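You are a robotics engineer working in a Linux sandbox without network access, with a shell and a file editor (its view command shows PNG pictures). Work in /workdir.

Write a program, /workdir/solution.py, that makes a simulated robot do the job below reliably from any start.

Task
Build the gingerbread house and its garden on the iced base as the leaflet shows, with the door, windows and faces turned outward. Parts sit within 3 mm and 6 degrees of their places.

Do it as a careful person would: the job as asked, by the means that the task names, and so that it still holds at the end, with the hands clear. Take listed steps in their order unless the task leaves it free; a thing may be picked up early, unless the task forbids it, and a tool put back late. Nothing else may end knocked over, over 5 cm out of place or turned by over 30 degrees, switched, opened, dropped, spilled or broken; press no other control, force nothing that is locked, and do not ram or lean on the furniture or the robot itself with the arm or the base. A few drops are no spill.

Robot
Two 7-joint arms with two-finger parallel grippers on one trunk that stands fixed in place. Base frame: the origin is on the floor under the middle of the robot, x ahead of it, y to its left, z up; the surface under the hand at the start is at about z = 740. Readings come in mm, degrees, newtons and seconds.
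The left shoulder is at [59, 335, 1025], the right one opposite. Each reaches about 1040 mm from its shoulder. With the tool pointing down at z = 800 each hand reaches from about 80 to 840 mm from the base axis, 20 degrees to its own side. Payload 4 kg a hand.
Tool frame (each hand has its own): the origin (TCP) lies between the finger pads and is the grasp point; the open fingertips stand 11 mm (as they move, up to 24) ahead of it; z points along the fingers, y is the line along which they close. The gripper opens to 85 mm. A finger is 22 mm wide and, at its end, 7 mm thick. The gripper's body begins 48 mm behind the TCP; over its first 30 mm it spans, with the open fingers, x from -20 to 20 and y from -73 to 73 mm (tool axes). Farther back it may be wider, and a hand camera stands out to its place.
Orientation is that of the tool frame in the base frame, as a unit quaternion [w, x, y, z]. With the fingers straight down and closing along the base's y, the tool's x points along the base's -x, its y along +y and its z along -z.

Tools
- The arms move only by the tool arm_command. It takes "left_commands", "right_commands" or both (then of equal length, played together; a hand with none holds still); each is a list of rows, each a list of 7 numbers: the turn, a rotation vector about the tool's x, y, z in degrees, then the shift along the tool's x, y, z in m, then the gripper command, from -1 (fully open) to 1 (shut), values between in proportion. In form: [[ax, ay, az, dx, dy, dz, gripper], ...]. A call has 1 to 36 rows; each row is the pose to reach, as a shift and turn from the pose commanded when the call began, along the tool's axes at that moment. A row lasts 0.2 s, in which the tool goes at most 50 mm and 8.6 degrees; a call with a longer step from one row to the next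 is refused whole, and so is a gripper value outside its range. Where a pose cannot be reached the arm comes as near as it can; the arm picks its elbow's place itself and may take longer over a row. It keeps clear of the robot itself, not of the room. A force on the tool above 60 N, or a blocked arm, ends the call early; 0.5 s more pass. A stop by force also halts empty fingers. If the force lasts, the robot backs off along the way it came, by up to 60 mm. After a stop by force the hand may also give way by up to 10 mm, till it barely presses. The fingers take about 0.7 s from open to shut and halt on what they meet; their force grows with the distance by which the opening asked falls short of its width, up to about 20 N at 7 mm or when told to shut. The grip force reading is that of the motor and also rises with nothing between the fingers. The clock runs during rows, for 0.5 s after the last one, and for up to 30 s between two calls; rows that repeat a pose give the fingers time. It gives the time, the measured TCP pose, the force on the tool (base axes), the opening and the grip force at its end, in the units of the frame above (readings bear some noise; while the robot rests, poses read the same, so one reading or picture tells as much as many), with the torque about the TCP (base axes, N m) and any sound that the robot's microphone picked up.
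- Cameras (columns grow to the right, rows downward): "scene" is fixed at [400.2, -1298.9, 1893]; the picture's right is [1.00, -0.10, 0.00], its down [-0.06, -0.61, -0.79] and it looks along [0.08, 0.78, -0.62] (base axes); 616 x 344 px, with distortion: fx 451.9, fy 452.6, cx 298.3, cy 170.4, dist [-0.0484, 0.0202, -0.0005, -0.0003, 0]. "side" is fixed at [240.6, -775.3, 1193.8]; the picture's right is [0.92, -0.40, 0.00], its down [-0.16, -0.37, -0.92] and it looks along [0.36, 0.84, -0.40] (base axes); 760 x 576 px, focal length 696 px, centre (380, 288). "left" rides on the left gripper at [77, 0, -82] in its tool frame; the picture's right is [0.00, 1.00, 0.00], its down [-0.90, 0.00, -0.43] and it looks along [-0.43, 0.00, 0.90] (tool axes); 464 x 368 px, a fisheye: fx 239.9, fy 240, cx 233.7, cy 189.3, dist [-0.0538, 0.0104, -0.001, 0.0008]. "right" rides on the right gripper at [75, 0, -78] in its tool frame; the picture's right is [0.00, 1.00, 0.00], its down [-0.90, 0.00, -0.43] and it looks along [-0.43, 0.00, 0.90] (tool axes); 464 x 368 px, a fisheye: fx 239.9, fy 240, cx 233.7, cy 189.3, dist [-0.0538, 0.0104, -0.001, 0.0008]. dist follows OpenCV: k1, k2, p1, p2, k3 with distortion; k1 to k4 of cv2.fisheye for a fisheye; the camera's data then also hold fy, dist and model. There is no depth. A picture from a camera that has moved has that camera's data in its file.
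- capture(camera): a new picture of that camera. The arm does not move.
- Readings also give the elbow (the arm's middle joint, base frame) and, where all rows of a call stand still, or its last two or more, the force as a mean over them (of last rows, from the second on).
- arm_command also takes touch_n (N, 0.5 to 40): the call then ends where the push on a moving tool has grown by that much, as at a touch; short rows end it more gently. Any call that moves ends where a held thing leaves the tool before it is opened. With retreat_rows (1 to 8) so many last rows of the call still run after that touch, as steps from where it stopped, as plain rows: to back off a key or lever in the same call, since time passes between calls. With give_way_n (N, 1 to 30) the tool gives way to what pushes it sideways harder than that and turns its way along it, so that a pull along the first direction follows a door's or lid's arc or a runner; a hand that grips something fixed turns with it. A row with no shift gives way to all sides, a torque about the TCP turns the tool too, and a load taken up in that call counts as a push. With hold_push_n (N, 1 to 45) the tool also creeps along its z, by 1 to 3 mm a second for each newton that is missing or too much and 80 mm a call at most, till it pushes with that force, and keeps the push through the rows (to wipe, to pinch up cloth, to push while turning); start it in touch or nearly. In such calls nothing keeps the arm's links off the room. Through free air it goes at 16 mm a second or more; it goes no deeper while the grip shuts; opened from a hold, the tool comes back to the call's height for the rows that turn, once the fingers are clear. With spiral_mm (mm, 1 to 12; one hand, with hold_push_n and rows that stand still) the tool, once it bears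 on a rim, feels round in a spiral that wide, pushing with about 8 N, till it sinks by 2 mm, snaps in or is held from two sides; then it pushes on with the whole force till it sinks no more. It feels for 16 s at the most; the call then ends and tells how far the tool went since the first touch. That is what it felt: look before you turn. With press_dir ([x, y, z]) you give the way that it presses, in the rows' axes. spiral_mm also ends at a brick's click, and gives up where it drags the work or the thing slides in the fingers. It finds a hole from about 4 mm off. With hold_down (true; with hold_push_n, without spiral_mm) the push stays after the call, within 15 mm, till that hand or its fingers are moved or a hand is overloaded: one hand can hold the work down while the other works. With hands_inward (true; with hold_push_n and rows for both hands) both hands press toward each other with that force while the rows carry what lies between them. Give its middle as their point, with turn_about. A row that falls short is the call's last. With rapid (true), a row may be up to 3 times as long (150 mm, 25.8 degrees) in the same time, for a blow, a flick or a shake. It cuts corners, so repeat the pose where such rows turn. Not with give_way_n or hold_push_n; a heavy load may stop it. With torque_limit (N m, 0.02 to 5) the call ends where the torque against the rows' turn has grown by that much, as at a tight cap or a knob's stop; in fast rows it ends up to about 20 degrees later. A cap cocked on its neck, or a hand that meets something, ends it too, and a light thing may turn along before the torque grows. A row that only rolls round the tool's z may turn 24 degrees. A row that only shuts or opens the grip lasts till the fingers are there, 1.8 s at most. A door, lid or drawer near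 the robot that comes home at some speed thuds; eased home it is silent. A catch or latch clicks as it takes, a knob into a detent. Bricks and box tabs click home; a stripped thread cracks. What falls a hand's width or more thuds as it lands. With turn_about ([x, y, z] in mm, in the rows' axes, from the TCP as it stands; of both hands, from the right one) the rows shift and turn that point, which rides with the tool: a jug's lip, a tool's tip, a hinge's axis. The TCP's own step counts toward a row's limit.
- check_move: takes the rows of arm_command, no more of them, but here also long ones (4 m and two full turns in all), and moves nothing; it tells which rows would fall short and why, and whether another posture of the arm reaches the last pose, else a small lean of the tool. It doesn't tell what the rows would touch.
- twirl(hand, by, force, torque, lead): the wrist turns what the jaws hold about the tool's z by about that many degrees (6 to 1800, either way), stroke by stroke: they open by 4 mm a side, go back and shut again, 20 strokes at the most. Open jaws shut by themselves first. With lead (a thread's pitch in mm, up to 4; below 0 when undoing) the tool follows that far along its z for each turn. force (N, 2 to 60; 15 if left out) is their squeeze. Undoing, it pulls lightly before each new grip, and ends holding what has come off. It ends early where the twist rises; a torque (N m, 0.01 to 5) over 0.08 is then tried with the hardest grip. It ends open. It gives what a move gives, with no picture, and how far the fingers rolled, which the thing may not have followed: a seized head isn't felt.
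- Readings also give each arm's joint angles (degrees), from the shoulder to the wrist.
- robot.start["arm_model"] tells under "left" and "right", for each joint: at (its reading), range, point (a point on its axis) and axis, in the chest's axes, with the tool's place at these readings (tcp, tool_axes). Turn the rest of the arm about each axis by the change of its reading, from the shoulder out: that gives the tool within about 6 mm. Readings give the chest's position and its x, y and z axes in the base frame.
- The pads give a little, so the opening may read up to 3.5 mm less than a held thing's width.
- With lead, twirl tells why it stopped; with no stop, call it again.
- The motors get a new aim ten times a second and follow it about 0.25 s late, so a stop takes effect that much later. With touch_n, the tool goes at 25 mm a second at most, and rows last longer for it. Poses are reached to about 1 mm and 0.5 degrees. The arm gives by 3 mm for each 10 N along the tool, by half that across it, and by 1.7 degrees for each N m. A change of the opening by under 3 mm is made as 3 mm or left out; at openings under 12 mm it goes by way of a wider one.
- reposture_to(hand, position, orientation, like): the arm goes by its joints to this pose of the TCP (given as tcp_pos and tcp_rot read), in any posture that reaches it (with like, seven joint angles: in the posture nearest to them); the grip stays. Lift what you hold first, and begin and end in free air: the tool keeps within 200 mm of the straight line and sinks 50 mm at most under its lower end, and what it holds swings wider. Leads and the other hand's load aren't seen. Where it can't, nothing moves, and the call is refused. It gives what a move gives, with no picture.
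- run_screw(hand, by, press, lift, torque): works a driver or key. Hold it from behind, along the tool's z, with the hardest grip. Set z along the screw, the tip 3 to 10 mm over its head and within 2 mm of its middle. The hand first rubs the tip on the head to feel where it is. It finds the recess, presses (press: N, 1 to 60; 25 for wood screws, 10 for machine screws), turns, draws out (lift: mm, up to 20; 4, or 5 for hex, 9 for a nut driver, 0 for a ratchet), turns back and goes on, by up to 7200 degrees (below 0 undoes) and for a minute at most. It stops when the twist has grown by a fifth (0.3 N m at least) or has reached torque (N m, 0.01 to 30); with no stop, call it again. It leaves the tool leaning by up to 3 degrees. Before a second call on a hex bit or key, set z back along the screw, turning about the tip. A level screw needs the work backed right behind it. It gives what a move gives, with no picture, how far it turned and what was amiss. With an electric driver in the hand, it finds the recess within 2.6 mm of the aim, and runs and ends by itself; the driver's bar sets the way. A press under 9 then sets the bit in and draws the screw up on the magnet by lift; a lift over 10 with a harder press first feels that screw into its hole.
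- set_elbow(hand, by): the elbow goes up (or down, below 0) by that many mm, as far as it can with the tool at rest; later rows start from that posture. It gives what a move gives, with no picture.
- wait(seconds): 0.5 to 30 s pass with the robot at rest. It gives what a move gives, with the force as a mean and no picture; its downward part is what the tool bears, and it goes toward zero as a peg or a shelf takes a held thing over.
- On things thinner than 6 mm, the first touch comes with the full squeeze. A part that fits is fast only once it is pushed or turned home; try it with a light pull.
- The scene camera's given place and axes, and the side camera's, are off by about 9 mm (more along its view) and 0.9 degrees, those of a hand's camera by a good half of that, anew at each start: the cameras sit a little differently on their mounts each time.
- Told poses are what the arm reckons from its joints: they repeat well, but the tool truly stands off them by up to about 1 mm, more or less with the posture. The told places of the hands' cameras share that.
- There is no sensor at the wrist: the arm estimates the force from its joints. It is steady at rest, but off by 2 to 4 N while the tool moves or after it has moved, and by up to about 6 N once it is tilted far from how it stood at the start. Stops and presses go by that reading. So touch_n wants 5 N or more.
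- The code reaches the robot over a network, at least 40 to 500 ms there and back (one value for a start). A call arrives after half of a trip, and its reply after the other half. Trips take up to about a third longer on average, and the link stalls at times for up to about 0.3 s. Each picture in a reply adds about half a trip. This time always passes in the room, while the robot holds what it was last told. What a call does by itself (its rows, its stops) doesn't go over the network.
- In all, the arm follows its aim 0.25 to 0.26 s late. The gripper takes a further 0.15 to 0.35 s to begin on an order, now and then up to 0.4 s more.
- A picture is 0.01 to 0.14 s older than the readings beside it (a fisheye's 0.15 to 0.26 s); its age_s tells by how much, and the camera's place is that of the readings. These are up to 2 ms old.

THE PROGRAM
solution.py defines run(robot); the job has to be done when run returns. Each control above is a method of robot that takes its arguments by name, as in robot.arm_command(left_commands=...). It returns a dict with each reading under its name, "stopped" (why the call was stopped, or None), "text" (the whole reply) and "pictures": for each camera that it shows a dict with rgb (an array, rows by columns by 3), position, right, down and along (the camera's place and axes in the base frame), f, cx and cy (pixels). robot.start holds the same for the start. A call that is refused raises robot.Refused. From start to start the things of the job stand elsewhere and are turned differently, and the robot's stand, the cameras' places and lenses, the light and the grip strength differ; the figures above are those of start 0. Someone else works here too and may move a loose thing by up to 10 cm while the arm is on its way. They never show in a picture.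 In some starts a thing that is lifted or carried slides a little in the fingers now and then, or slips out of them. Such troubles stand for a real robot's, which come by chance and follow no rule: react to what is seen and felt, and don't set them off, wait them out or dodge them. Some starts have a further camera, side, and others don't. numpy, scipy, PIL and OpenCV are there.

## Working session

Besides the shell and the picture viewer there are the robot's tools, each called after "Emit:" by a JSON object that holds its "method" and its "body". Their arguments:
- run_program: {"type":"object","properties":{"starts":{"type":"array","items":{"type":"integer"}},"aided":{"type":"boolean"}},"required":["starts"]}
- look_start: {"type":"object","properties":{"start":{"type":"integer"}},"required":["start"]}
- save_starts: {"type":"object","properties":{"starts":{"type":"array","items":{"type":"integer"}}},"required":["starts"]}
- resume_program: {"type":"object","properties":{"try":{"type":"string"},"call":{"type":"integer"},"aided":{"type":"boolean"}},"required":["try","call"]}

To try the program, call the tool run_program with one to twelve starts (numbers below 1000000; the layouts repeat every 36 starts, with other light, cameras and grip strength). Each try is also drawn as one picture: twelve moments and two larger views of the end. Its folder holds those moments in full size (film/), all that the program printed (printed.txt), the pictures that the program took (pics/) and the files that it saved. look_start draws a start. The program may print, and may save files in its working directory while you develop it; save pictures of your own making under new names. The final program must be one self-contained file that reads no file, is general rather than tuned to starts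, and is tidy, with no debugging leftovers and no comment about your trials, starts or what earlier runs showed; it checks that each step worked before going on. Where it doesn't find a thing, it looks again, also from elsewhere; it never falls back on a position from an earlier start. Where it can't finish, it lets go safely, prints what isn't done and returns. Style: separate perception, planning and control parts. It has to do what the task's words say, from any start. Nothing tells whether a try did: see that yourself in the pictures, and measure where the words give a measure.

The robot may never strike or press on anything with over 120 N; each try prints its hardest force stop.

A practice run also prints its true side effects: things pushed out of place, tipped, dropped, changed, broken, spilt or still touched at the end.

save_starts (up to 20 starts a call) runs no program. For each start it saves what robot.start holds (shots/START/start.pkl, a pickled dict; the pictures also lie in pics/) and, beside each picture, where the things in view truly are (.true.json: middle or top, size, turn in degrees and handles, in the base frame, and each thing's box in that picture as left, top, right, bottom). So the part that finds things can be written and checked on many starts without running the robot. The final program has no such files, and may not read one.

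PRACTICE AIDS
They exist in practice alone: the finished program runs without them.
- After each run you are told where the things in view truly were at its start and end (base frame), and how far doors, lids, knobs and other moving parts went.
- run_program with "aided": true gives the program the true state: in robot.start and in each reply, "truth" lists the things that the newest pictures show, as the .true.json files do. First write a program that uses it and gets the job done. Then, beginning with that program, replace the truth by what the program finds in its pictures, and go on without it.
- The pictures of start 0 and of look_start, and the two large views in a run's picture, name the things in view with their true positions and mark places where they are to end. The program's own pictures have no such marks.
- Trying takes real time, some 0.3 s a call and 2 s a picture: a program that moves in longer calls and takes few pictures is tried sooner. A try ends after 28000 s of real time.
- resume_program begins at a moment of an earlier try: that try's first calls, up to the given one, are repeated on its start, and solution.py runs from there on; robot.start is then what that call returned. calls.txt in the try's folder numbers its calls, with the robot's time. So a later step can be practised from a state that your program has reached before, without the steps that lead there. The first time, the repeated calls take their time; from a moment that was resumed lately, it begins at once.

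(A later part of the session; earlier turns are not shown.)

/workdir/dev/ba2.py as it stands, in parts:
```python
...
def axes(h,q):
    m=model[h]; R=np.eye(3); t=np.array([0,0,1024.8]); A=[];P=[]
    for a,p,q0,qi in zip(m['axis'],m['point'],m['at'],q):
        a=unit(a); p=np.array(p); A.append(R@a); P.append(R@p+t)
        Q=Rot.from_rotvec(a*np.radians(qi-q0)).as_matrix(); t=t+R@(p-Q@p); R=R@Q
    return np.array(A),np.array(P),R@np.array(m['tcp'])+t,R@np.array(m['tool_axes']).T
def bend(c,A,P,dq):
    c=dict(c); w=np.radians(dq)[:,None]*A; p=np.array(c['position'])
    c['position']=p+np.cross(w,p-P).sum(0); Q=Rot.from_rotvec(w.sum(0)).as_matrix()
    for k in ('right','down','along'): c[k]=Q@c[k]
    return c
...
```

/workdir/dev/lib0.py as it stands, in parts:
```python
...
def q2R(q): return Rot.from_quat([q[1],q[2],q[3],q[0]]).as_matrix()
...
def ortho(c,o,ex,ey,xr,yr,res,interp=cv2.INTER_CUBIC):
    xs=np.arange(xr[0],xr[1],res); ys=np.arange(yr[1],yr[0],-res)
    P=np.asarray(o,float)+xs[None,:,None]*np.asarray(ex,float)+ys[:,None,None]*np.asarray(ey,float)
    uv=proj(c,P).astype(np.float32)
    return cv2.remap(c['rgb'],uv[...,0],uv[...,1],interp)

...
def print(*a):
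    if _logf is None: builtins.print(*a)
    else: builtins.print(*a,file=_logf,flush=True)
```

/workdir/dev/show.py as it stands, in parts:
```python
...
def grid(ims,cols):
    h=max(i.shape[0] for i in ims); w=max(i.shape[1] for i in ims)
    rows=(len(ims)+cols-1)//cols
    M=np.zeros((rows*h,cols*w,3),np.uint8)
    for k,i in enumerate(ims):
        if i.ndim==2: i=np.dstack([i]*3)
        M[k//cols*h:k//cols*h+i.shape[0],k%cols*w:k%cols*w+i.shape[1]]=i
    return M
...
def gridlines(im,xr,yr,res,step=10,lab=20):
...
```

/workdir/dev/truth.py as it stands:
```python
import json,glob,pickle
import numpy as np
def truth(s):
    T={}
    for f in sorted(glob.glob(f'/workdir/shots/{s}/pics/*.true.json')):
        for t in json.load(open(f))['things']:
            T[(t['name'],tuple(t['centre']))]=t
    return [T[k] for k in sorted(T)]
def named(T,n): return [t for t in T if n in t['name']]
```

```bash
cd /workdir; cat dev/ba.py; cat dev/ba2.py; cat dev/e4.py; ls runs; ls runs/011_start3; ls shots/3; cat shots/3/pics/*scene.true.json | head -150
```

```text
from dev.show import *
from scipy.optimize import least_squares
from scipy.ndimage import map_coordinates
def fix(c,x):
    c=dict(c); R=np.array([c['right'],c['down'],c['along']]).T
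    u,_,vt=np.linalg.svd(R); R=u@vt
    c['position']=np.array(c['position'])+R@x[:3]; R=R@Rot.from_rotvec(np.radians(x[3:6])).as_matrix()
    c['right'],c['down'],c['along']=R.T; return c
def pose(x): return Rz(x[5])@Rx(x[3])@Ry(x[4]),np.array(x[:3])
SL=np.array([[-28.8,85,63,10.5],[-28.8,-15,63,10.5],[106,50,31,10.5],[106,-35,31,10.5],[41,-72,31,10.5],[-106,-92,31,10.5],[109,-92,31,10.5],[-56,-80,10.5,10.5],[-12,-80,10.5,10.5]],float)
def samples():
    S=[]
    for i,(x,y,l,w) in enumerate(SL):
        if i<7:
            for t in np.linspace(-.5,.5,int(l/3))*(l-5)/l:
                S+=[(i,t,.5,0,1),(i,t,-.5,0,-1)]
            for t in (-.22,0,.22): S+=[(i,.5,t,1,0),(i,-.5,t,-1,0)]
        else:
            for a in np.arange(12)*np.pi/6: S.append((i,.5*np.cos(a),.5*np.sin(a),np.cos(a),np.sin(a)))
    return np.array(S)
S=samples(); I=S[:,0].astype(int)
def pts(sl): return np.c_[sl[I,:2]+S[:,1:3]*sl[I,2:4],0*I]
def measure(c,R,p,sl,rad):
    P=pts(sl); T=np.c_[-S[:,4],S[:,3],0*I]; N=np.c_[S[:,3:5],0*I]
    uv=proj(c,P@R.T+p); t=proj(c,(P+T*.1)@R.T+p)-uv; t/=np.linalg.norm(t,axis=1,keepdims=True); n=t[:,::-1]*[1,-1]
    n*=np.sign(((proj(c,(P+N*.1)@R.T+p)-uv)*n).sum(1))[:,None]
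    s=np.arange(-rad-3,rad+3.01,.5); q=uv[:,None]+n[:,None]*s[None,:,None]
    im=c['rgb'].astype(float); b=map_coordinates(im[...,2],[q[...,1],q[...,0]],order=1); r=map_coordinates(im[...,0],[q[...,1],q[...,0]],order=1)
    g=np.gradient(b,axis=1); k=g[:,6:-6].argmax(1)+6; ar=np.arange(len(k))
    lo=b[ar,k-5]; hi=b[ar,k+5]; rl=r[ar,k-5]
    w=np.stack([np.maximum(g[ar,k+j]-.3*g[ar,k],0) for j in range(-4,5)],1); off=s[k]+.5*(w@np.arange(-4,5))/(w.sum(1)+1e-9)
    ok=(hi>2.5*lo)&(hi>110)&(rl>1.4*lo)&(uv[:,0]>8)&(uv[:,0]<455)&(uv[:,1]>8)&(uv[:,1]<360)
    return ok,uv+n*off[:,None],n
def solve(views,free_geo,b0,verbose=True):
    x=np.r_[np.zeros(12),b0,SL.ravel()]
    for rad in (14,9,5,2.5,2):
        R,p=pose(x[12:18]); sl=x[18:].reshape(-1,4)
        M=[measure(fix(c,x[6*h:6*h+6]),R,p,sl,rad) for h,c in views]
        def res(x,each=False):
            R,p=pose(x[12:18]); P=pts(x[18:].reshape(-1,4))@R.T+p
            o=[((proj(fix(c,x[6*h:6*h+6]),P[ok])-q[ok])*n[ok]).sum(1) for (h,c),(ok,q,n) in zip(views,M)]
            if each: return o
            return np.concatenate(o+[x[:12]*np.tile([.02]*3+[.2]*3,2),(x[18:]-SL.ravel())*(0.02 if free_geo and rad<6 else 100)])
        x=least_squares(res,x,loss='soft_l1',f_scale=.5 if rad<6 else 2,x_scale='jac',max_nfev=30).x
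    if verbose: print([ (len(o),round(float(np.sqrt(np.mean(o**2))),2)) for o in res(x,True)])
    return x,M
if __name__=='__main__':
    np.set_printoptions(precision=2,suppress=True,linewidth=150)
    r='007_start3'
    views=[(h,ld(r,f'{n}{k}')) for h,n in enumerate(['left','right']) for k in range(9)]
    x,M=solve(views,True,[498,71,756,0,0,169])
    print(x[:18].reshape(3,6)); print(x[18:].reshape(-1,4))
    pickle.dump(x,open('dev/cal3.pkl','wb'))
    P=pts(x[18:].reshape(-1,4))
    for (h,c),(ok,q,n) in zip(views,M):
        cc=fix(c,x[6*h:6*h+6])
        def f(y):
            R,p=pose(y); return ((proj(cc,P[ok]@R.T+p)-q[ok])*n[ok]).sum(1)
        s=least_squares(f,x[12:18],loss='soft_l1',f_scale=.3); print(h,s.x-x[12:18],np.std(s.fun).round(3))
from dev.ba import *
np.set_printoptions(precision=2,suppress=True,linewidth=150)
model=pickle.load(open('shots/3/start.pkl','rb'))['arm_model']
def axes(h,q):
    m=model[h]; R=np.eye(3); t=np.array([0,0,1024.8]); A=[];P=[]
    for a,p,q0,qi in zip(m['axis'],m['point'],m['at'],q):
        a=unit(a); p=np.array(p); A.append(R@a); P.append(R@p+t)
        Q=Rot.from_rotvec(a*np.radians(qi-q0)).as_matrix(); t=t+R@(p-Q@p); R=R@Q
    return np.array(A),np.array(P),R@np.array(m['tcp'])+t,R@np.array(m['tool_axes']).T
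def bend(c,A,P,dq):
    c=dict(c); w=np.radians(dq)[:,None]*A; p=np.array(c['position'])
    c['position']=p+np.cross(w,p-P).sum(0); Q=Rot.from_rotvec(w.sum(0)).as_matrix()
    for k in ('right','down','along'): c[k]=Q@c[k]
    return c
if __name__=='__main__':
    r='007_start3'; V=[]
    import re
    ln=open(f'runs/{r}/printed.txt').read().split('\n'); J=[np.array(re.search(r'd \d+ \[(.*?)\]',a).group(1).split(),float) for a,b in zip(ln,ln[1:]) if 'settle' in b]
    for h,n in enumerate(['left','right']):
        for k in range(9):
            c,rep=pickle.load(open(f'runs/{r}/{n}{k}.pkl','rb')); A,P,p,R=axes(n,J[9*h+k]); V.append((h,c,A,P))
    x=pickle.load(open('dev/cal3.pkl','rb')); x=np.r_[x,np.zeros(14)]
    R,p=pose(x[12:18]); M=[measure(fix(c,x[6*h:6*h+6]),R,p,x[18:54].reshape(-1,4),2.5) for h,c,A,P in V]
    def cam(x,v): h,c,A,P=v; return fix(bend(c,A,P,x[54+7*h:61+7*h]),x[6*h:6*h+6])
    def res(x,each=False):
        R,p=pose(x[12:18]); P=pts(x[18:54].reshape(-1,4))@R.T+p
        o=[((proj(cam(x,v),P[ok])-q[ok])*n[ok]).sum(1) for v,(ok,q,n) in zip(V,M)]
        if each: return o
        return np.concatenate(o+[x[:12]*np.tile([.02]*3+[.2]*3,2),(x[18:54]-SL.ravel())*0.02,x[54:]*3])
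    x=least_squares(res,x,loss='soft_l1',f_scale=.5,x_scale='jac',max_nfev=30).x
    print([round(float(np.sqrt(np.mean(o**2))),2) for o in res(x,True)])
    print(x[:18].reshape(3,6)); print(x[18:54].reshape(-1,4)); print(x[54:].reshape(2,7))
    P=pts(x[18:54].reshape(-1,4))
    for v,(ok,q,n) in zip(V,M):
        cc=cam(x,v)
        def f(y):
            R,p=pose(y); return ((proj(cc,P[ok]@R.T+p)-q[ok])*n[ok]).sum(1)
        s=least_squares(f,x[12:18],loss='soft_l1',f_scale=.3); print(v[0],s.x-x[12:18],np.std(s.fun).round(3))
def show(A,O,name,p,yaw,zc,sg,back=True,w=6.4):
    R=Rz(yaw+180*(sg>0))@DOWN; p=np.array(p,float)
    A.g=1-2*18/85
    A.travel(p+[-10,0,60],R); A.go(p+[0,0,40],R); A.shot(name+'_hover')
    A.go(p,R,step=15); A.grip(w); A.shot(name+'_grasp')
    A.go(p+[0,0,25],R,step=8); A.go(p+[-25,0,90],R)
    q=np.array([500,30*sg,1020.])
    for side in range(2 if back else 1):
        A.travel(q,Rz(180*sg*(1-side))@DOWN)
        if side==0:
            d=180 if zc>30 else 160
            O.look(q+[0,-sg*d,-zc+20],q+[0,0,-zc+5],[0,0,1]); A.shot(name+'_own')
        O.shot(name+f'_{side}')
    O.go(O.p+[0,-60*sg,20])
    A.travel(p+[-25,0,90],R); A.go(p+[0,0,18],R); A.go(p+[0,0,18],R); A.go(p+[0,0,-0.5],R,step=5,touch_n=8)
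    if name in('wall','man'):
        for k in range(6):
            A.go(A.p+[0,0,-1.5],R); print('## push',A.p[2],A.rep[A.h+'_ft_force'],'crash' in A.rep['text'])
    A.grip(18); A.go(p+[0,0,45],R); A.go(p+[-25,0,90],R)
def run(robot):
    L=Arm(robot,'left'); Rr=Arm(robot,'right')
    Rr.travel([480,-250,1080],Rz(-30)@DOWN)
    show(L,Rr,'wall',[609,374,815],-88,32,1)
    show(L,Rr,'door',[705,377,872],-88,55,1)
    L.travel([480,250,1080],Rz(30)@DOWN)
    for n,p,zc,b in [('fence',[618,-227,797],25,0),('man',[681,-204,831],42,1),('snow',[687,-279,824],40,0),('fork',[747,-217,830],40,1),('point',[756,-321,838],45,1),('cane',[673,-360,830],42,0)]:
        show(Rr,L,n,p,-86,zc,-1,b,7 if n=='cane' else 6.4)
002_start1
004_start0
005_start0
006_start3
007_start3
008_start3
009_start12
009_start15
009_start2
009_start3
010_start15
010_start2
011_start3
calls.txt
cane_0.pkl
cane_grasp.pkl
cane_hover.pkl
cane_own.pkl
door_0.pkl
door_1.pkl
door_grasp.pkl
door_hover.pkl
door_own.pkl
fence_0.pkl
fence_grasp.pkl
fence_hover.pkl
fence_own.pkl
film
film.png
fork_0.pkl
fork_1.pkl
fork_grasp.pkl
fork_hover.pkl
fork_own.pkl
log.txt
man_0.pkl
man_1.pkl
man_grasp.pkl
man_hover.pkl
man_own.pkl
pics
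point_0.pkl
point_1.pkl
point_grasp.pkl
point_hover.pkl
point_own.pkl
printed.txt
snow_0.pkl
snow_grasp.pkl
snow_hover.pkl
snow_own.pkl
solution.py
wall_0.pkl
wall_1.pkl
wall_grasp.pkl
wall_hover.pkl
wall_own.pkl
pics
start.pkl
{"time_s": 0.0, "things": [{"name": "iced gingerbread base", "centre": [498.0, 71.0, 748.0], "size": [300.0, 220.0, 16.0], "yaw": 169.0, "tilt": 0, "foot_top_z": [740.0, 756.0], "box": [262, 146, 361, 214]}, {"name": "gingerbread wall", "centre": [609.0, 374.0, 783.0], "size": [136.0, 7.0, 74.0], "yaw": -88.0, "tilt": 0, "foot_top_z": [746.0, 820.0], "box": [304, 239, 326, 290]}, {"name": "gingerbread wall", "centre": [657.0, 376.0, 783.0], "size": [136.0, 7.0, 74.0], "yaw": -88.0, "tilt": 0, "foot_top_z": [746.0, 820.0], "box": [289, 245, 310, 296]}, {"name": "gingerbread door gable", "centre": [705.0, 377.0, 813.0], "size": [132.0, 7.0, 134.0], "yaw": -88.0, "tilt": 0, "foot_top_z": [746.0, 880.0], "box": [273, 251, 294, 302]}, {"name": "gingerbread window gable", "centre": [753.0, 379.0, 813.0], "size": [132.0, 7.0, 134.0], "yaw": -88.0, "tilt": 0, "foot_top_z": [746.0, 880.0], "box": [257, 257, 277, 309]}, {"name": "gingerbread fence", "centre": [618.0, -227.0, 770.0], "size": [68.0, 7.0, 47.0], "yaw": -86.0, "tilt": 0, "foot_top_z": [746.0, 793.0], "box": [244, 112, 253, 130]}, {"name": "gingerbread fence", "centre": [626.0, -331.0, 770.0], "size": [68.0, 7.0, 47.0], "yaw": -86.0, "tilt": 0, "foot_top_z": [746.0, 793.0], "box": [234, 95, 242, 112]}, {"name": "gingerbread man", "centre": [681.0, -204.0, 787.0], "size": [50.0, 7.0, 81.0], "yaw": -86.0, "tilt": 0, "foot_top_z": [746.0, 827.0], "box": [229, 118, 236, 136]}, {"name": "snowman cookie", "centre": [687.0, -279.0, 781.0], "size": [40.0, 7.0, 71.0], "yaw": -86.0, "tilt": 0, "foot_top_z":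 [746.0, 817.0], "box": [223, 106, 229, 123]}, {"name": "forked tree cookie", "centre": [747.0, -217.0, 790.0], "size": [66.0, 7.0, 88.0], "yaw": -86.0, "tilt": 0, "foot_top_z": [746.0, 834.0], "box": [210, 119, 219, 142]}, {"name": "pointed tree cookie", "centre": [756.0, -321.0, 794.0], "size": [66.0, 7.0, 96.0], "yaw": -86.0, "tilt": 0, "foot_top_z": [746.0, 842.0], "box": [201, 100, 210, 123]}, {"name": "gingerbread roof", "centre": [421.0, 347.0, 753.0], "size": [104.0, 160.0, 26.0], "yaw": 5.0, "tilt": 0, "foot_top_z": [740.0, 766.0], "handles": [[421.0, 347.0, 756.0]], "box": [340, 213, 397, 270]}, {"name": "candy cane", "centre": [673.0, -360.0, 784.0], "size": [30.0, 8.0, 77.0], "yaw": -86.0, "tilt": 4, "foot_top_z": [744.0, 823.0], "box": [220, 90, 227, 106]}, {"name": "gingerbread roof", "centre": [371.0, -225.0, 753.0], "size": [104.0, 160.0, 26.0], "yaw": 10.0, "tilt": 0, "foot_top_z": [740.0, 766.0], "handles": [[371.0, -225.0, 756.0]], "box": [289, 91, 334, 129]}, {"name": "candy cane", "centre": [713.0, -356.0, 784.0], "size": [30.0, 8.0, 77.0], "yaw": -86.0, "tilt": 4, "foot_top_z": [744.0, 823.0], "box": [210, 94, 217, 110]}, {"name": "peppermint stick", "centre": [751.0, 87.0, 745.0], "size": [10.0, 150.0, 10.0], "yaw": -163.0, "tilt": 0, "foot_top_z": [740.0, 750.0], "box": [225, 190, 253, 223]}]}
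```

View /workdir/start0/pics/000_scene.png

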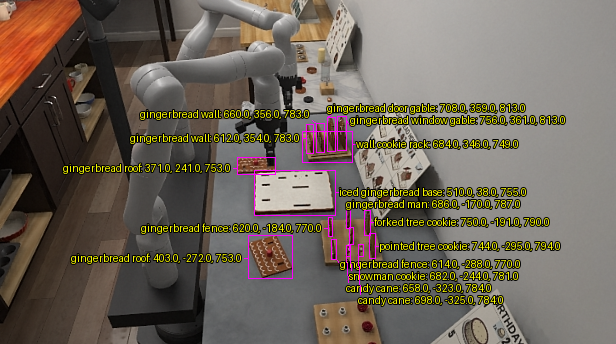

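```bash
cd /workdir; ls v; ls start0/pics; cat runs/011_start3/log.txt | head -40
```

```text
a.png
leafA.png
leafB.png
leafC.png
leafD.png
side0.png
side1.png
side2.png
000_left.json
000_left.png
000_right.json
000_right.png
000_scene.json
000_scene.png
000_side.json
000_side.png
right travel [ 480. -250. 1080.] err [-0.1 -0.5  0.6] 0.16 None t 1.9 tw -124 sw 29 d 564 [-27  26 -59  80  22  87 119] F [-1.5, -1.5, 2.8] w 85.2
left travel [599. 374. 875.] err [ 0.2 -0.2  0.1] 0.17 None t 5.3 tw 76 sw 5 d 565 [-8 40 -6 81  4 59 90] F [-0.4, -0.3, -2.0] w 18.0
left go [609. 374. 855.] err [-0.2 -0.1 -0.2] 0.25 None t 6.3 tw 76 sw 5 d 568 [-8 43 -6 80  5 58 89] F [-0.5, -2.4, -1.4] w 18.0
left go [609. 374. 815.] err [0.5 0.4 0. ] 0.45 None t 8.0 tw 74 sw 5 d 562 [-8 46 -6 81  5 53 88] F [-2.0, -0.2, 0.6] w 18.0
left grip 6.4 6.8 2.4 9.5
left go [609. 374. 840.] err [-0.9  0.  -0.3] 0.53 None t 11.3 tw 74 sw 5 d 563 [-8 44 -6 81  5 55 88] F [-1.6, -0.9, -1.7] w 6.8
left go [584. 374. 905.] err [0.3 0.  0.4] 0.25 None t 12.6 tw 76 sw 4 d 560 [-8 36 -6 82  4 62 90] F [-1.8, -1.0, -2.2] w 6.8
left travel [ 500.   30. 1020.] err [0.3 1.  1.1] 0.43 None t 16.0 tw -47 sw -6 d 617 [ 40  32  11  68  -6  81 -29] F [-0.4, -2.2, -2.1] w 6.8
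right travel [ 500.   -42.6 1033.3] err [ 0.1 -0.1  0.8] 0.39 None t 25.5 tw 64 sw 15 d 473 [-15  32 -26 101 -58  59 -60] F [-1.5, -4.9, 1.8] w 85.2
left travel [ 500.   30. 1020.] err [-0.6  0.2  0. ] 0.26 None t 32.6 tw 133 sw 20 d 617 [ 18  35 -30  67  17  82 134] F [-0.7, -1.4, -2.1] w 6.8
right go [ 500.1 -102.7 1054.1] err [-0.5  0.3 -0.3] 0.11 None t 34.1 tw 65 sw 13 d 480 [-21  29 -24  99 -54  67 -60] F [-0.9, -3.5, -1.7] w 85.2
left travel [584. 374. 905.] err [0.4 1.4 0.8] 0.11 None t 37.6 tw 76 sw 4 d 560 [-8 36 -5 82  3 62 90] F [-1.0, -1.5, -1.1] w 6.8
left go [609. 374. 833.] err [-0.5 -0.3  0.8] 0.17 None t 38.8 tw 74 sw 3 d 563 [-6 44 -3 81  2 55 91] F [-0.7, -1.0, -1.5] w 6.8
left go [609. 374. 833.] err [-0.2 -0.6 -0.6] 0.17 None t 39.9 tw 74 sw 3 d 563 [-6 45 -3 81  2 54 91] F [-1.8, -1.6, -1.3] w 6.8
left go [609.  374.  814.5] err [0.5 0.4 0.9] 0.17 None t 41.5 tw 74 sw 3 d 561 [-6 46 -3 82  3 52 91] F [-1.5, -0.9, -0.5] w 6.8
left go [609.5 374.4 813.9] err [0.5 0.  1. ] 0.13 None t 42.5 tw 74 sw 3 d 561 [-6 46 -3 82  3 52 91] F [-1.8, -1.2, 1.9] w 6.8
## push 814.9 [-1.8, -1.2, 1.9] False
left go [610.  374.4 813.4] err [ 0.  -0.1  0.1] 0.42 None t 43.6 tw 75 sw 3 d 562 [-7 46 -3 81  2 52 91] F [-1.3, -1.2, 1.8] w 6.8
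## push 813.5 [-1.3, -1.2, 1.8] False
left go [610.  374.3 812. ] err [-0.7 -0.1 -0.7] 0.13 None t 44.6 tw 74 sw 3 d 559 [-6 46 -3 82  3 52 91] F [-0.9, -1.7, 1.1] w 6.8
## push 811.3 [-0.9, -1.7, 1.1] False
left go [609.3 374.2 809.8] err [0.1 0.1 0.6] 0.13 None t 45.7 tw 74 sw 3 d 559 [-6 46 -3 82  3 52 91] F [-1.0, -1.7, 1.4] w 6.8
## push 810.4 [-1.0, -1.7, 1.4] False
left go [609.4 374.3 808.9] err [ 0.1  0.  -0.1] 0.13 None t 46.7 tw 74 sw 3 d 559 [-6 47 -3 82  3 51 91] F [-1.0, -1.4, 1.9] w 6.8
## push 808.8 [-1.0, -1.4, 1.9] False
left go [609.5 374.3 807.3] err [0.1 0.  0. ] 0.6 None t 47.8 tw 74 sw 3 d 560 [-7 47 -3 82  2 52 91] F [-0.6, -1.7, 2.2] w 7.2
## push 807.3 [-0.6, -1.7, 2.2] False
left grip 18 18.0 0.0 49.2
left go [609. 374. 860.] err [0.1 0.  0.4] 0.37 None t 50.5 tw 75 sw 3 d 571 [-6 43 -3 79  3 58 91] F [0.1, -2.0, -1.0] w 18.0
left go [584. 374. 905.] err [-0.1  0.  -0.4] 0.26 None t 51.7 tw 76 sw 3 d 560 [-7 37 -4 82  2 62 91] F [0.1, -1.6, -1.4] w 18.0
left travel [695. 377. 932.] err [-0.4 -0.5 -0.3] 0.42 None t 53.2 tw 82 sw 4 d 672 [-6 51 -4 48  3 81 91] F [-1.3, -1.2, 0.0] w 18.0
left go [705. 377. 912.] err [-0.1  0.9  0.2] 0.5 None t 54.2 tw 83 sw 4 d 677 [-6 54 -4 46  3 80 91] F [-2.1, -0.8, -0.8] w 18.0
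left go [705. 377. 872.] err [ 0.5 -0.6  0.5] 0.39 None t 55.9 tw 82 sw 4 d 666 [-5 55 -4 50  3 74 91] F [-2.6, -1.1, -0.5] w 18.0
left grip 6.4 6.8 2.7 57.3
left go [705. 377. 897.] err [ 0.5  0.3 -0.2] 0.35 None t 59.2 tw 83 sw 5 d 674 [-6 54 -4 48  3 78 91] F [-2.0, -1.0, -2.3] w 6.8
left go [680. 377. 962.] err [-1.  -0.1 -0.5] 0.44 None t 60.4 tw 82 sw 5 d 667 [-6 47 -4 50  3 82 91] F [-0.6, -1.2, -1.1] w 6.8
left travel [ 500.   30. 1020.] err [-1.  -0.1 -1.9] 0.41 None t 63.9 tw -47 sw -7 d 617 [ 42  32  13  68  -7  81 -29] F [-2.3, -1.0, -1.0] w 6.8
right travel [ 500.   -42.6 1010.3] err [ 0.3 -0.7 -0.2] 0.23 None t 65.2 tw 60 sw 15 d 463 [-15  34 -25 103 -59  56 -56] F [-1.3, -4.3, -0.6] w 85.2
left travel [ 500.   30. 1020.] err [-0.1 -0.7 -0.1] 0.11 None t 72.6 tw 133 sw 19 d 617 [ 20  35 -28  67  16  82 134] F [-0.6, -0.9, -2.1] w 6.8
right go [ 500.3 -103.3 1030.1] err [0.  0.  0.4] 0.11 None t 74.0 tw 62 sw 14 d 470 [-22  32 -24 102 -55  64 -57] F [-1.1, -2.9, 0.5] w 85.2
```

View /workdir/v/a.png

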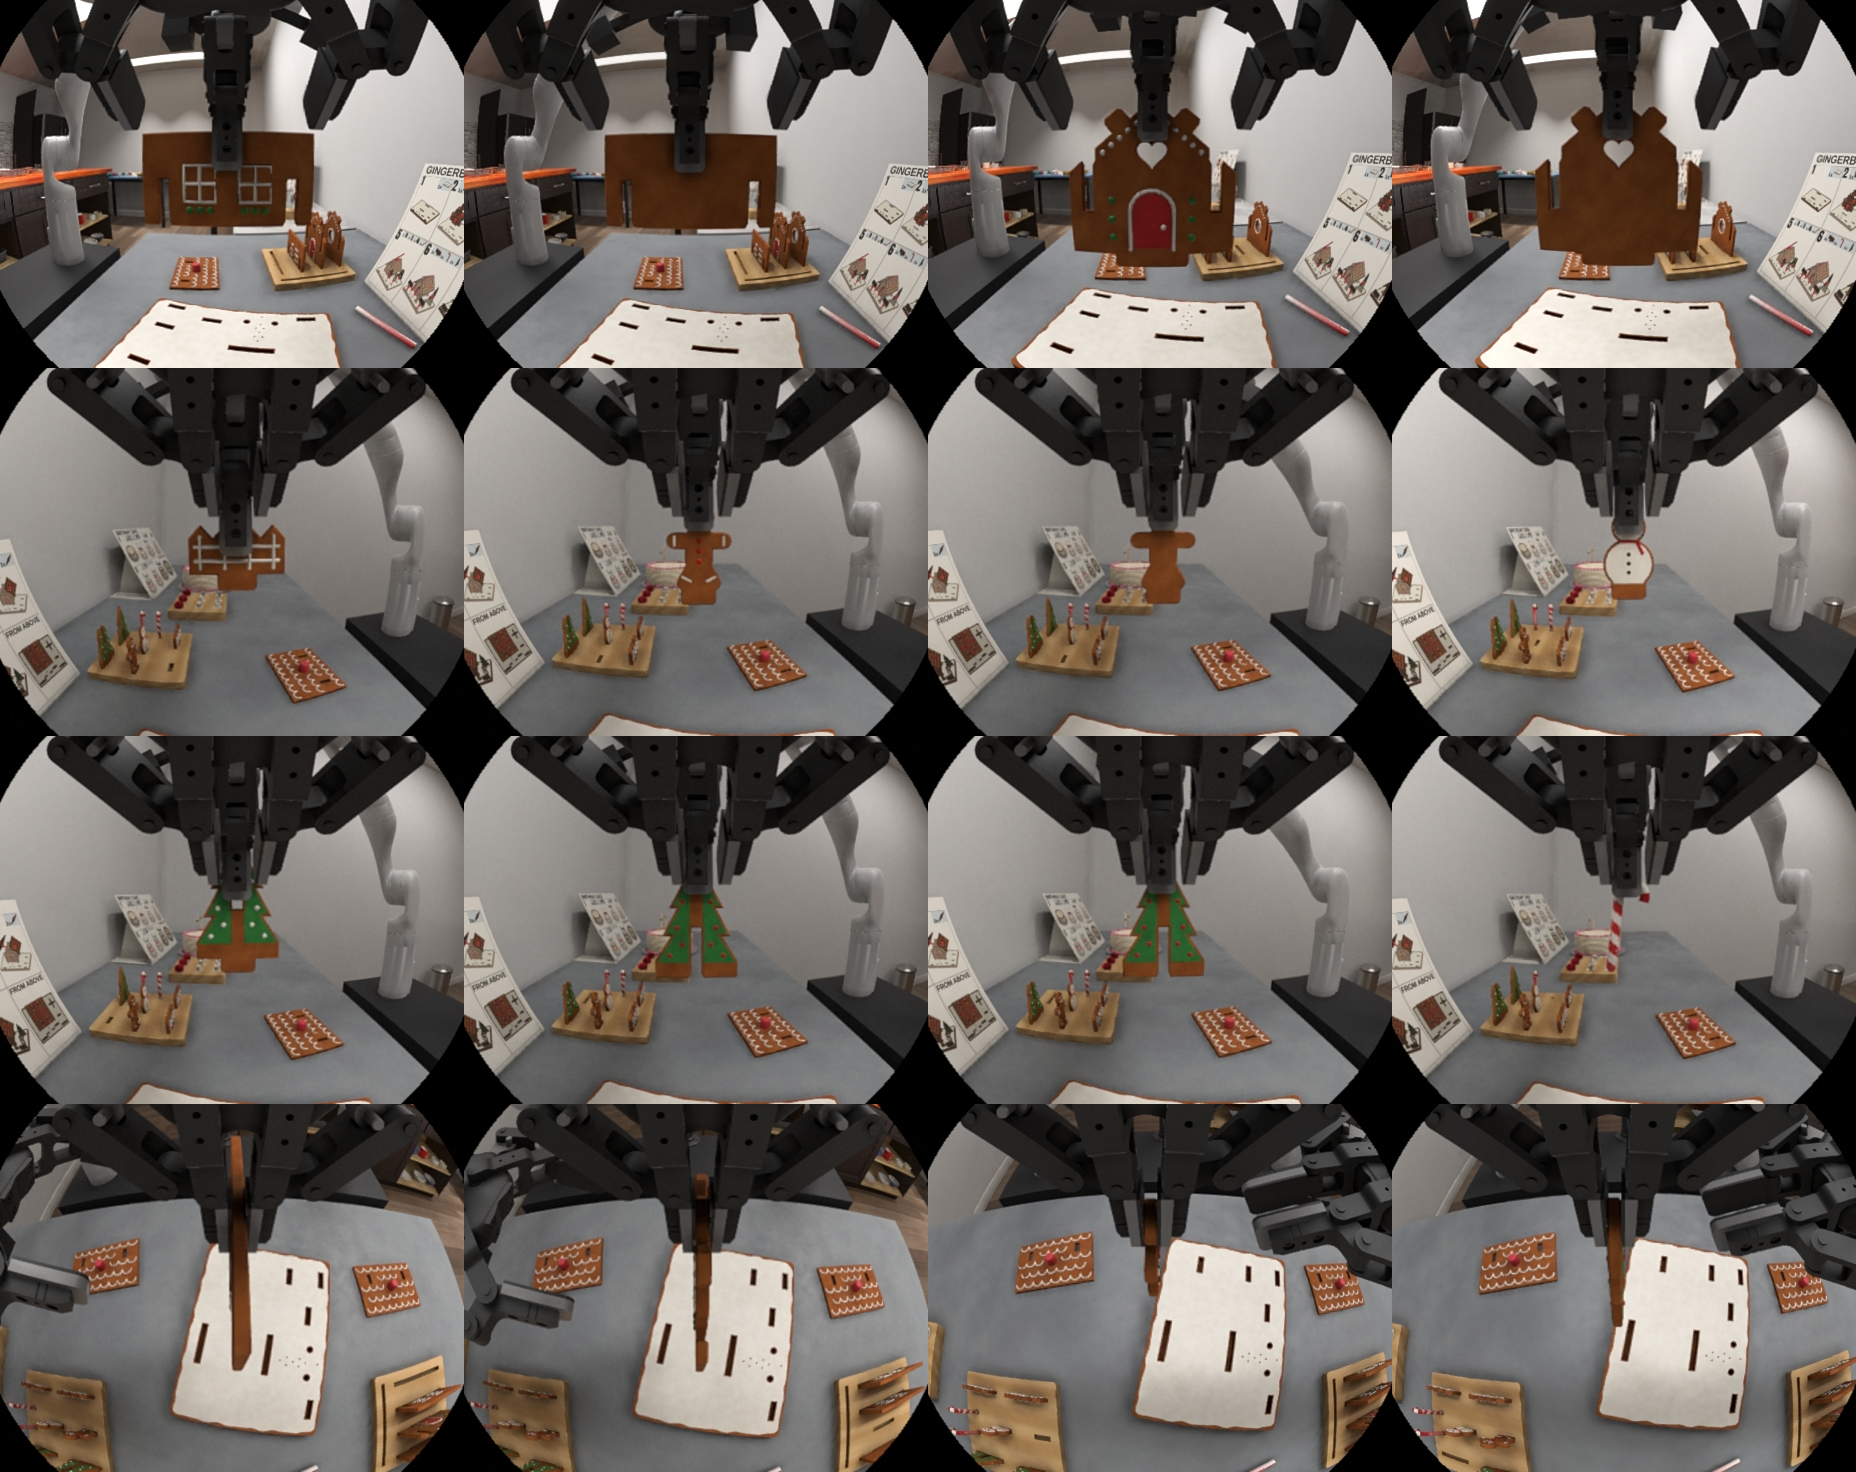

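```bash
cd /workdir; cat > dev/outl.py <<'EOF'
from dev.ba2 import *
HE={'left':[3.37,0.05,-5.75,0,0.42,-0.11],'right':[-3.75,-1.98,0.66,0.31,0.23,-0.14]}
DQ={'left':[.09,.10,0,-.07,-.01,.04,.36],'right':[.02,.07,-.10,-.02,.04,-.06,-.18]}
def cam(h,c,rep):
    A,P,_,_=axes(h,rep[h+'_joint angles']); return fix(bend(c,A,P,np.array(DQ[h])),np.array(HE[h]))
def tcp(h,rep):
    A,P,_,_=axes(h,rep[h+'_joint angles']); w=np.radians(DQ[h])[:,None]*A; p=np.array(rep[h+'_tcp_pos'])
    return p+np.cross(w,p-P).sum(0), Rot.from_rotvec(w.sum(0)).as_matrix()@q2R(rep[h+'_tcp_rot'])
def face(name,k,h,zt,xr,yr,res=0.15):
    o='right' if h=='left' else 'left'
    c,rep=pickle.load(open(f'runs/011_start3/{name}_{k}.pkl','rb'))
    c=cam(o,c,rep); p,R=tcp(h,rep)
    n=R[:,1]*np.sign(R[:,1]@(c['position']-p)); upv=-R[:,2]; ex=np.cross(upv,n)
    im=ortho(c,p+3.5*n-upv*(zt-758),ex,upv,xr,yr,res)
    im=(255*(im/255.)**0.7).astype(np.uint8)
    return gridlines(im,xr,yr,res,5,10)
if __name__=='__main__':
    sv('a',grid([face('door',k,'left',872,(-75,75),(-20,130),0.16) for k in (0,1)],2))
    sv('b',grid([face('wall',k,'left',815,(-75,75),(-20,70),0.16) for k in (0,1)],2))
EOF
python -m dev.outl
```

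```text
(no output)
```

View /workdir/v/a.png

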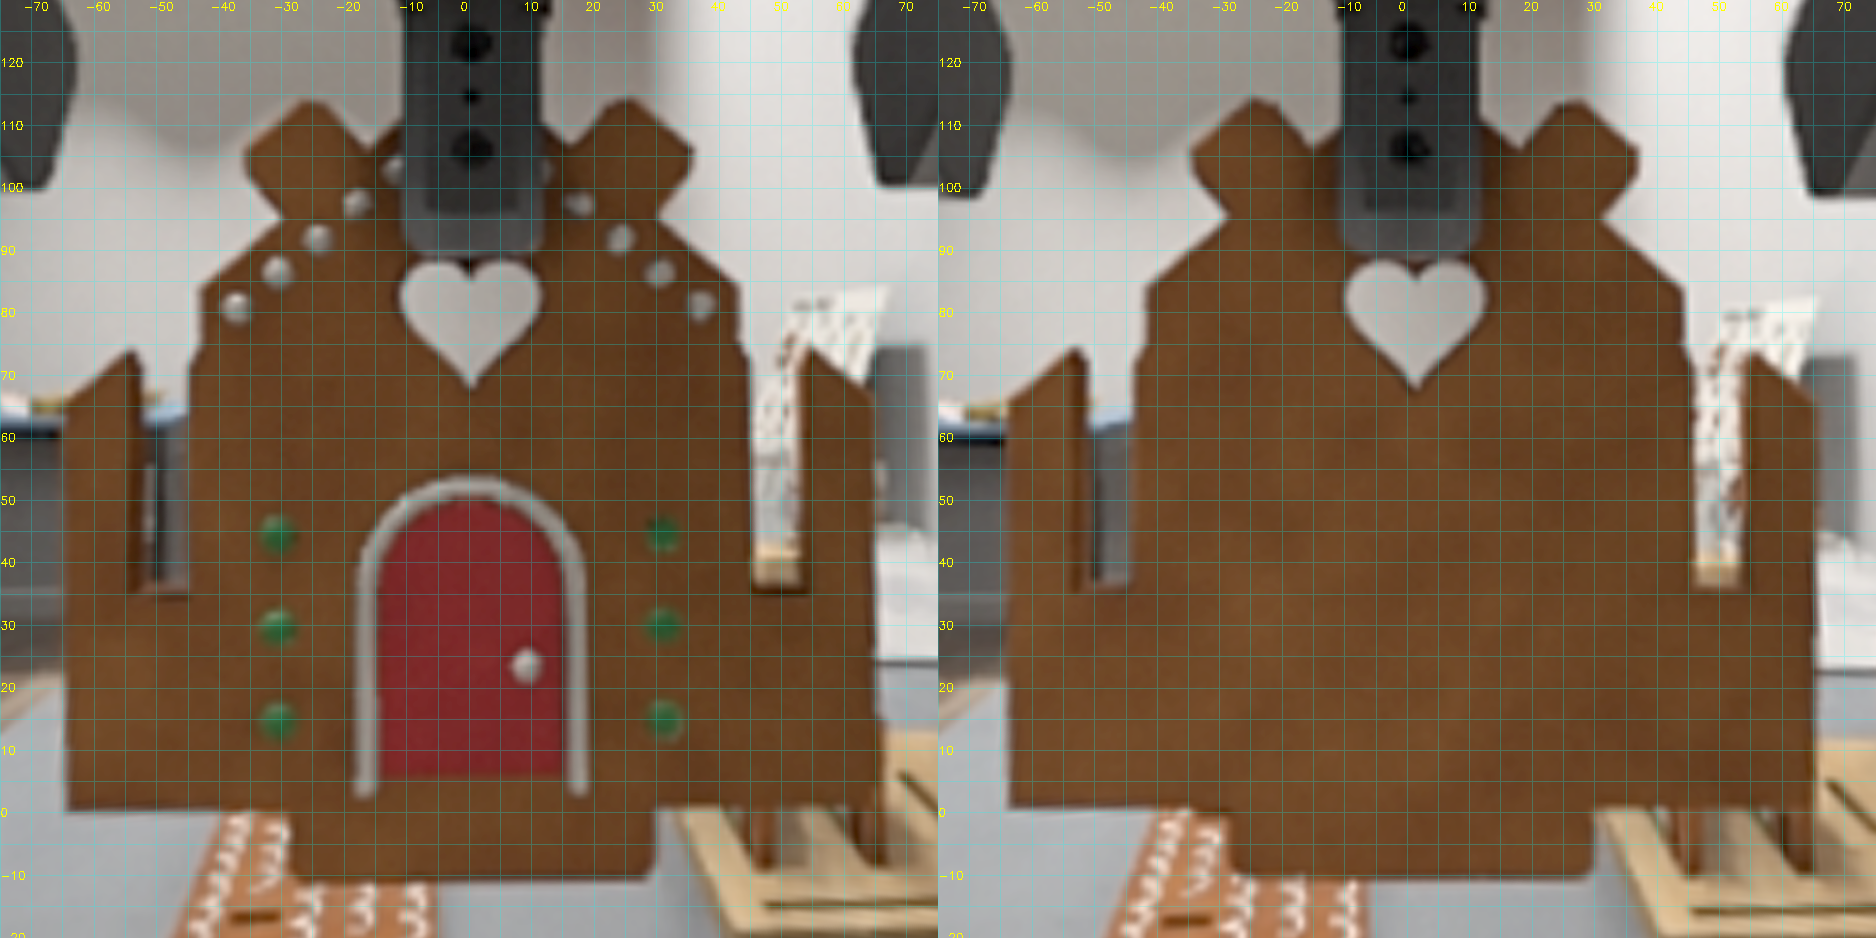

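View /workdir/v/b.png

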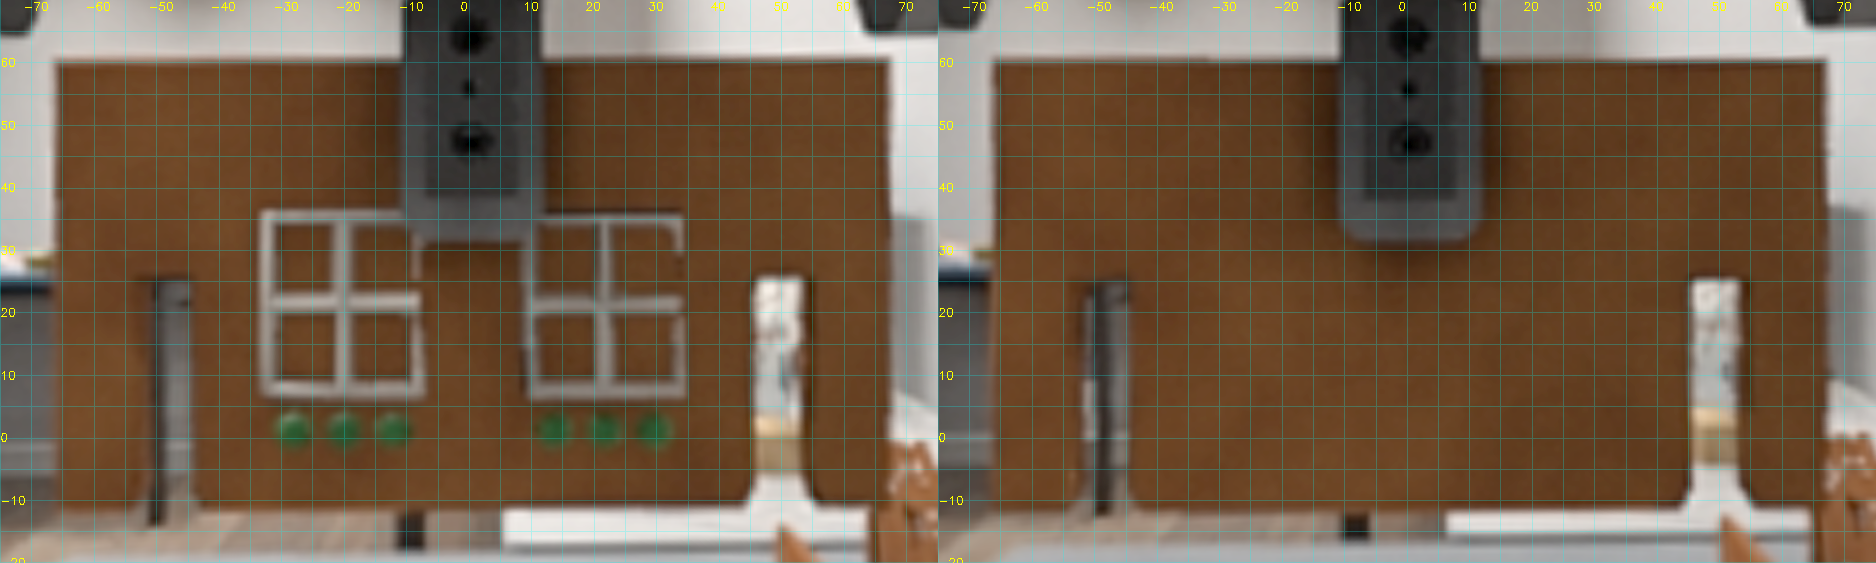

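```bash
cd /workdir; cat > /tmp/t.py <<'EOF'
from dev.outl import *
sv('a',grid([face(n,k,'right',z,(-40,40),(-20,95),0.16) for n,k,z in [('fence',0,797),('man',0,831),('snow',0,824),('fork',0,830),('fork',1,830),('point',0,838),('point',1,838),('cane',0,830)]],4))
EOF
PYTHONPATH=. python /tmp/t.py; cat tab.py; python - <<'EOF'
import sys; sys.path.insert(0,'dev')
from truth import *
import collections
D=collections.defaultdict(collections.Counter)
for s in range(36):
    for t in truth(s): D[t['name']][tuple(t['size'])]+=1
for k,v in D.items(): print(k,dict(v))
EOF
```

```text
import json,glob,sys,pickle
for s in range(36):
    T={}
    cams=[]
    for f in sorted(glob.glob(f'shots/{s}/pics/*.true.json')):
        cams.append(f.split('_')[-1].split('.')[0])
        for t in json.load(open(f))['things']:
            T[(t['name'],tuple(t['centre']))]=t
    print('== start',s,cams)
    for k in sorted(T):
        t=T[k]
        if s<4 or any(w in t['name'] for w in ['base','stick','rack','roof']) or not any(w in t['name'] for w in ['ginger','cookie','cane']): print('  ',t['name'],t['centre'],t['size'],t['yaw'],t['tilt'],t['foot_top_z'])
candy cane {(30.0, 8.0, 77.0): 72}
forked tree cookie {(66.0, 7.0, 88.0): 36}
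gingerbread door gable {(132.0, 7.0, 134.0): 36}
gingerbread fence {(68.0, 7.0, 47.0): 72}
gingerbread man {(50.0, 7.0, 81.0): 36}
gingerbread roof {(104.0, 160.0, 26.0): 72}
gingerbread wall {(136.0, 7.0, 74.0): 72}
gingerbread window gable {(132.0, 7.0, 134.0): 36}
iced gingerbread base {(300.0, 220.0, 16.0): 36}
pointed tree cookie {(66.0, 7.0, 96.0): 36}
snowman cookie {(40.0, 7.0, 71.0): 36}
wall cookie rack {(200.0, 190.0, 18.0): 1}
peppermint stick {(10.0, 150.0, 10.0): 33}
garden cookie rack {(200.0, 190.0, 18.0): 1}Traceback (most recent call last):
  File "/tmp/t.py", line 1, in <module>
    from dev.outl import *
  File "/workdir/dev/outl.py", line 1, in <module>
    from dev.ba2 import *
  File "/workdir/dev/ba2.py", line 1, in <module>
    from dev.ba import *
  File "/workdir/dev/ba.py", line 1, in <module>
    from dev.show import *
  File "/workdir/dev/show.py", line 2, in <module>
    from lib0 import *
  File "/workdir/dev/lib0.py", line 2, in <module>
    import numpy as np, cv2
ModuleNotFoundError: No module named 'cv2'
```

View /workdir/v/a.png

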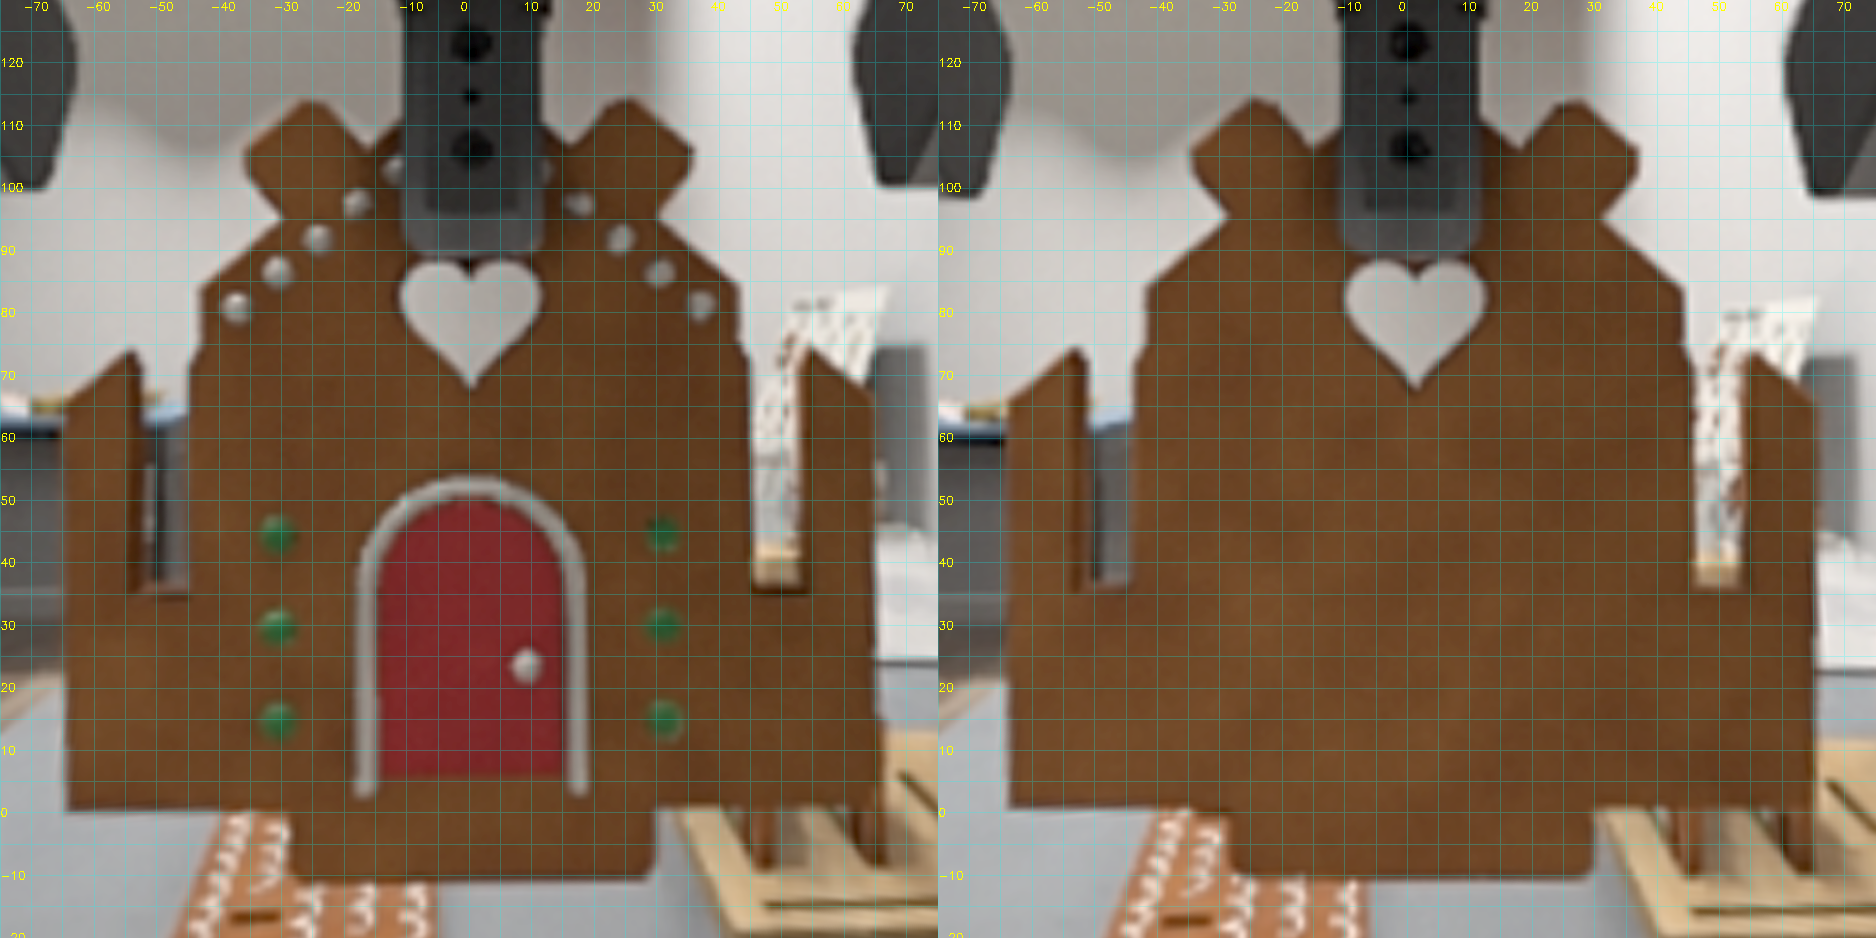

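```bash
cd /workdir; echo $PYTHONPATH; python - < /tmp/t.py
```

```text
(no output)
```

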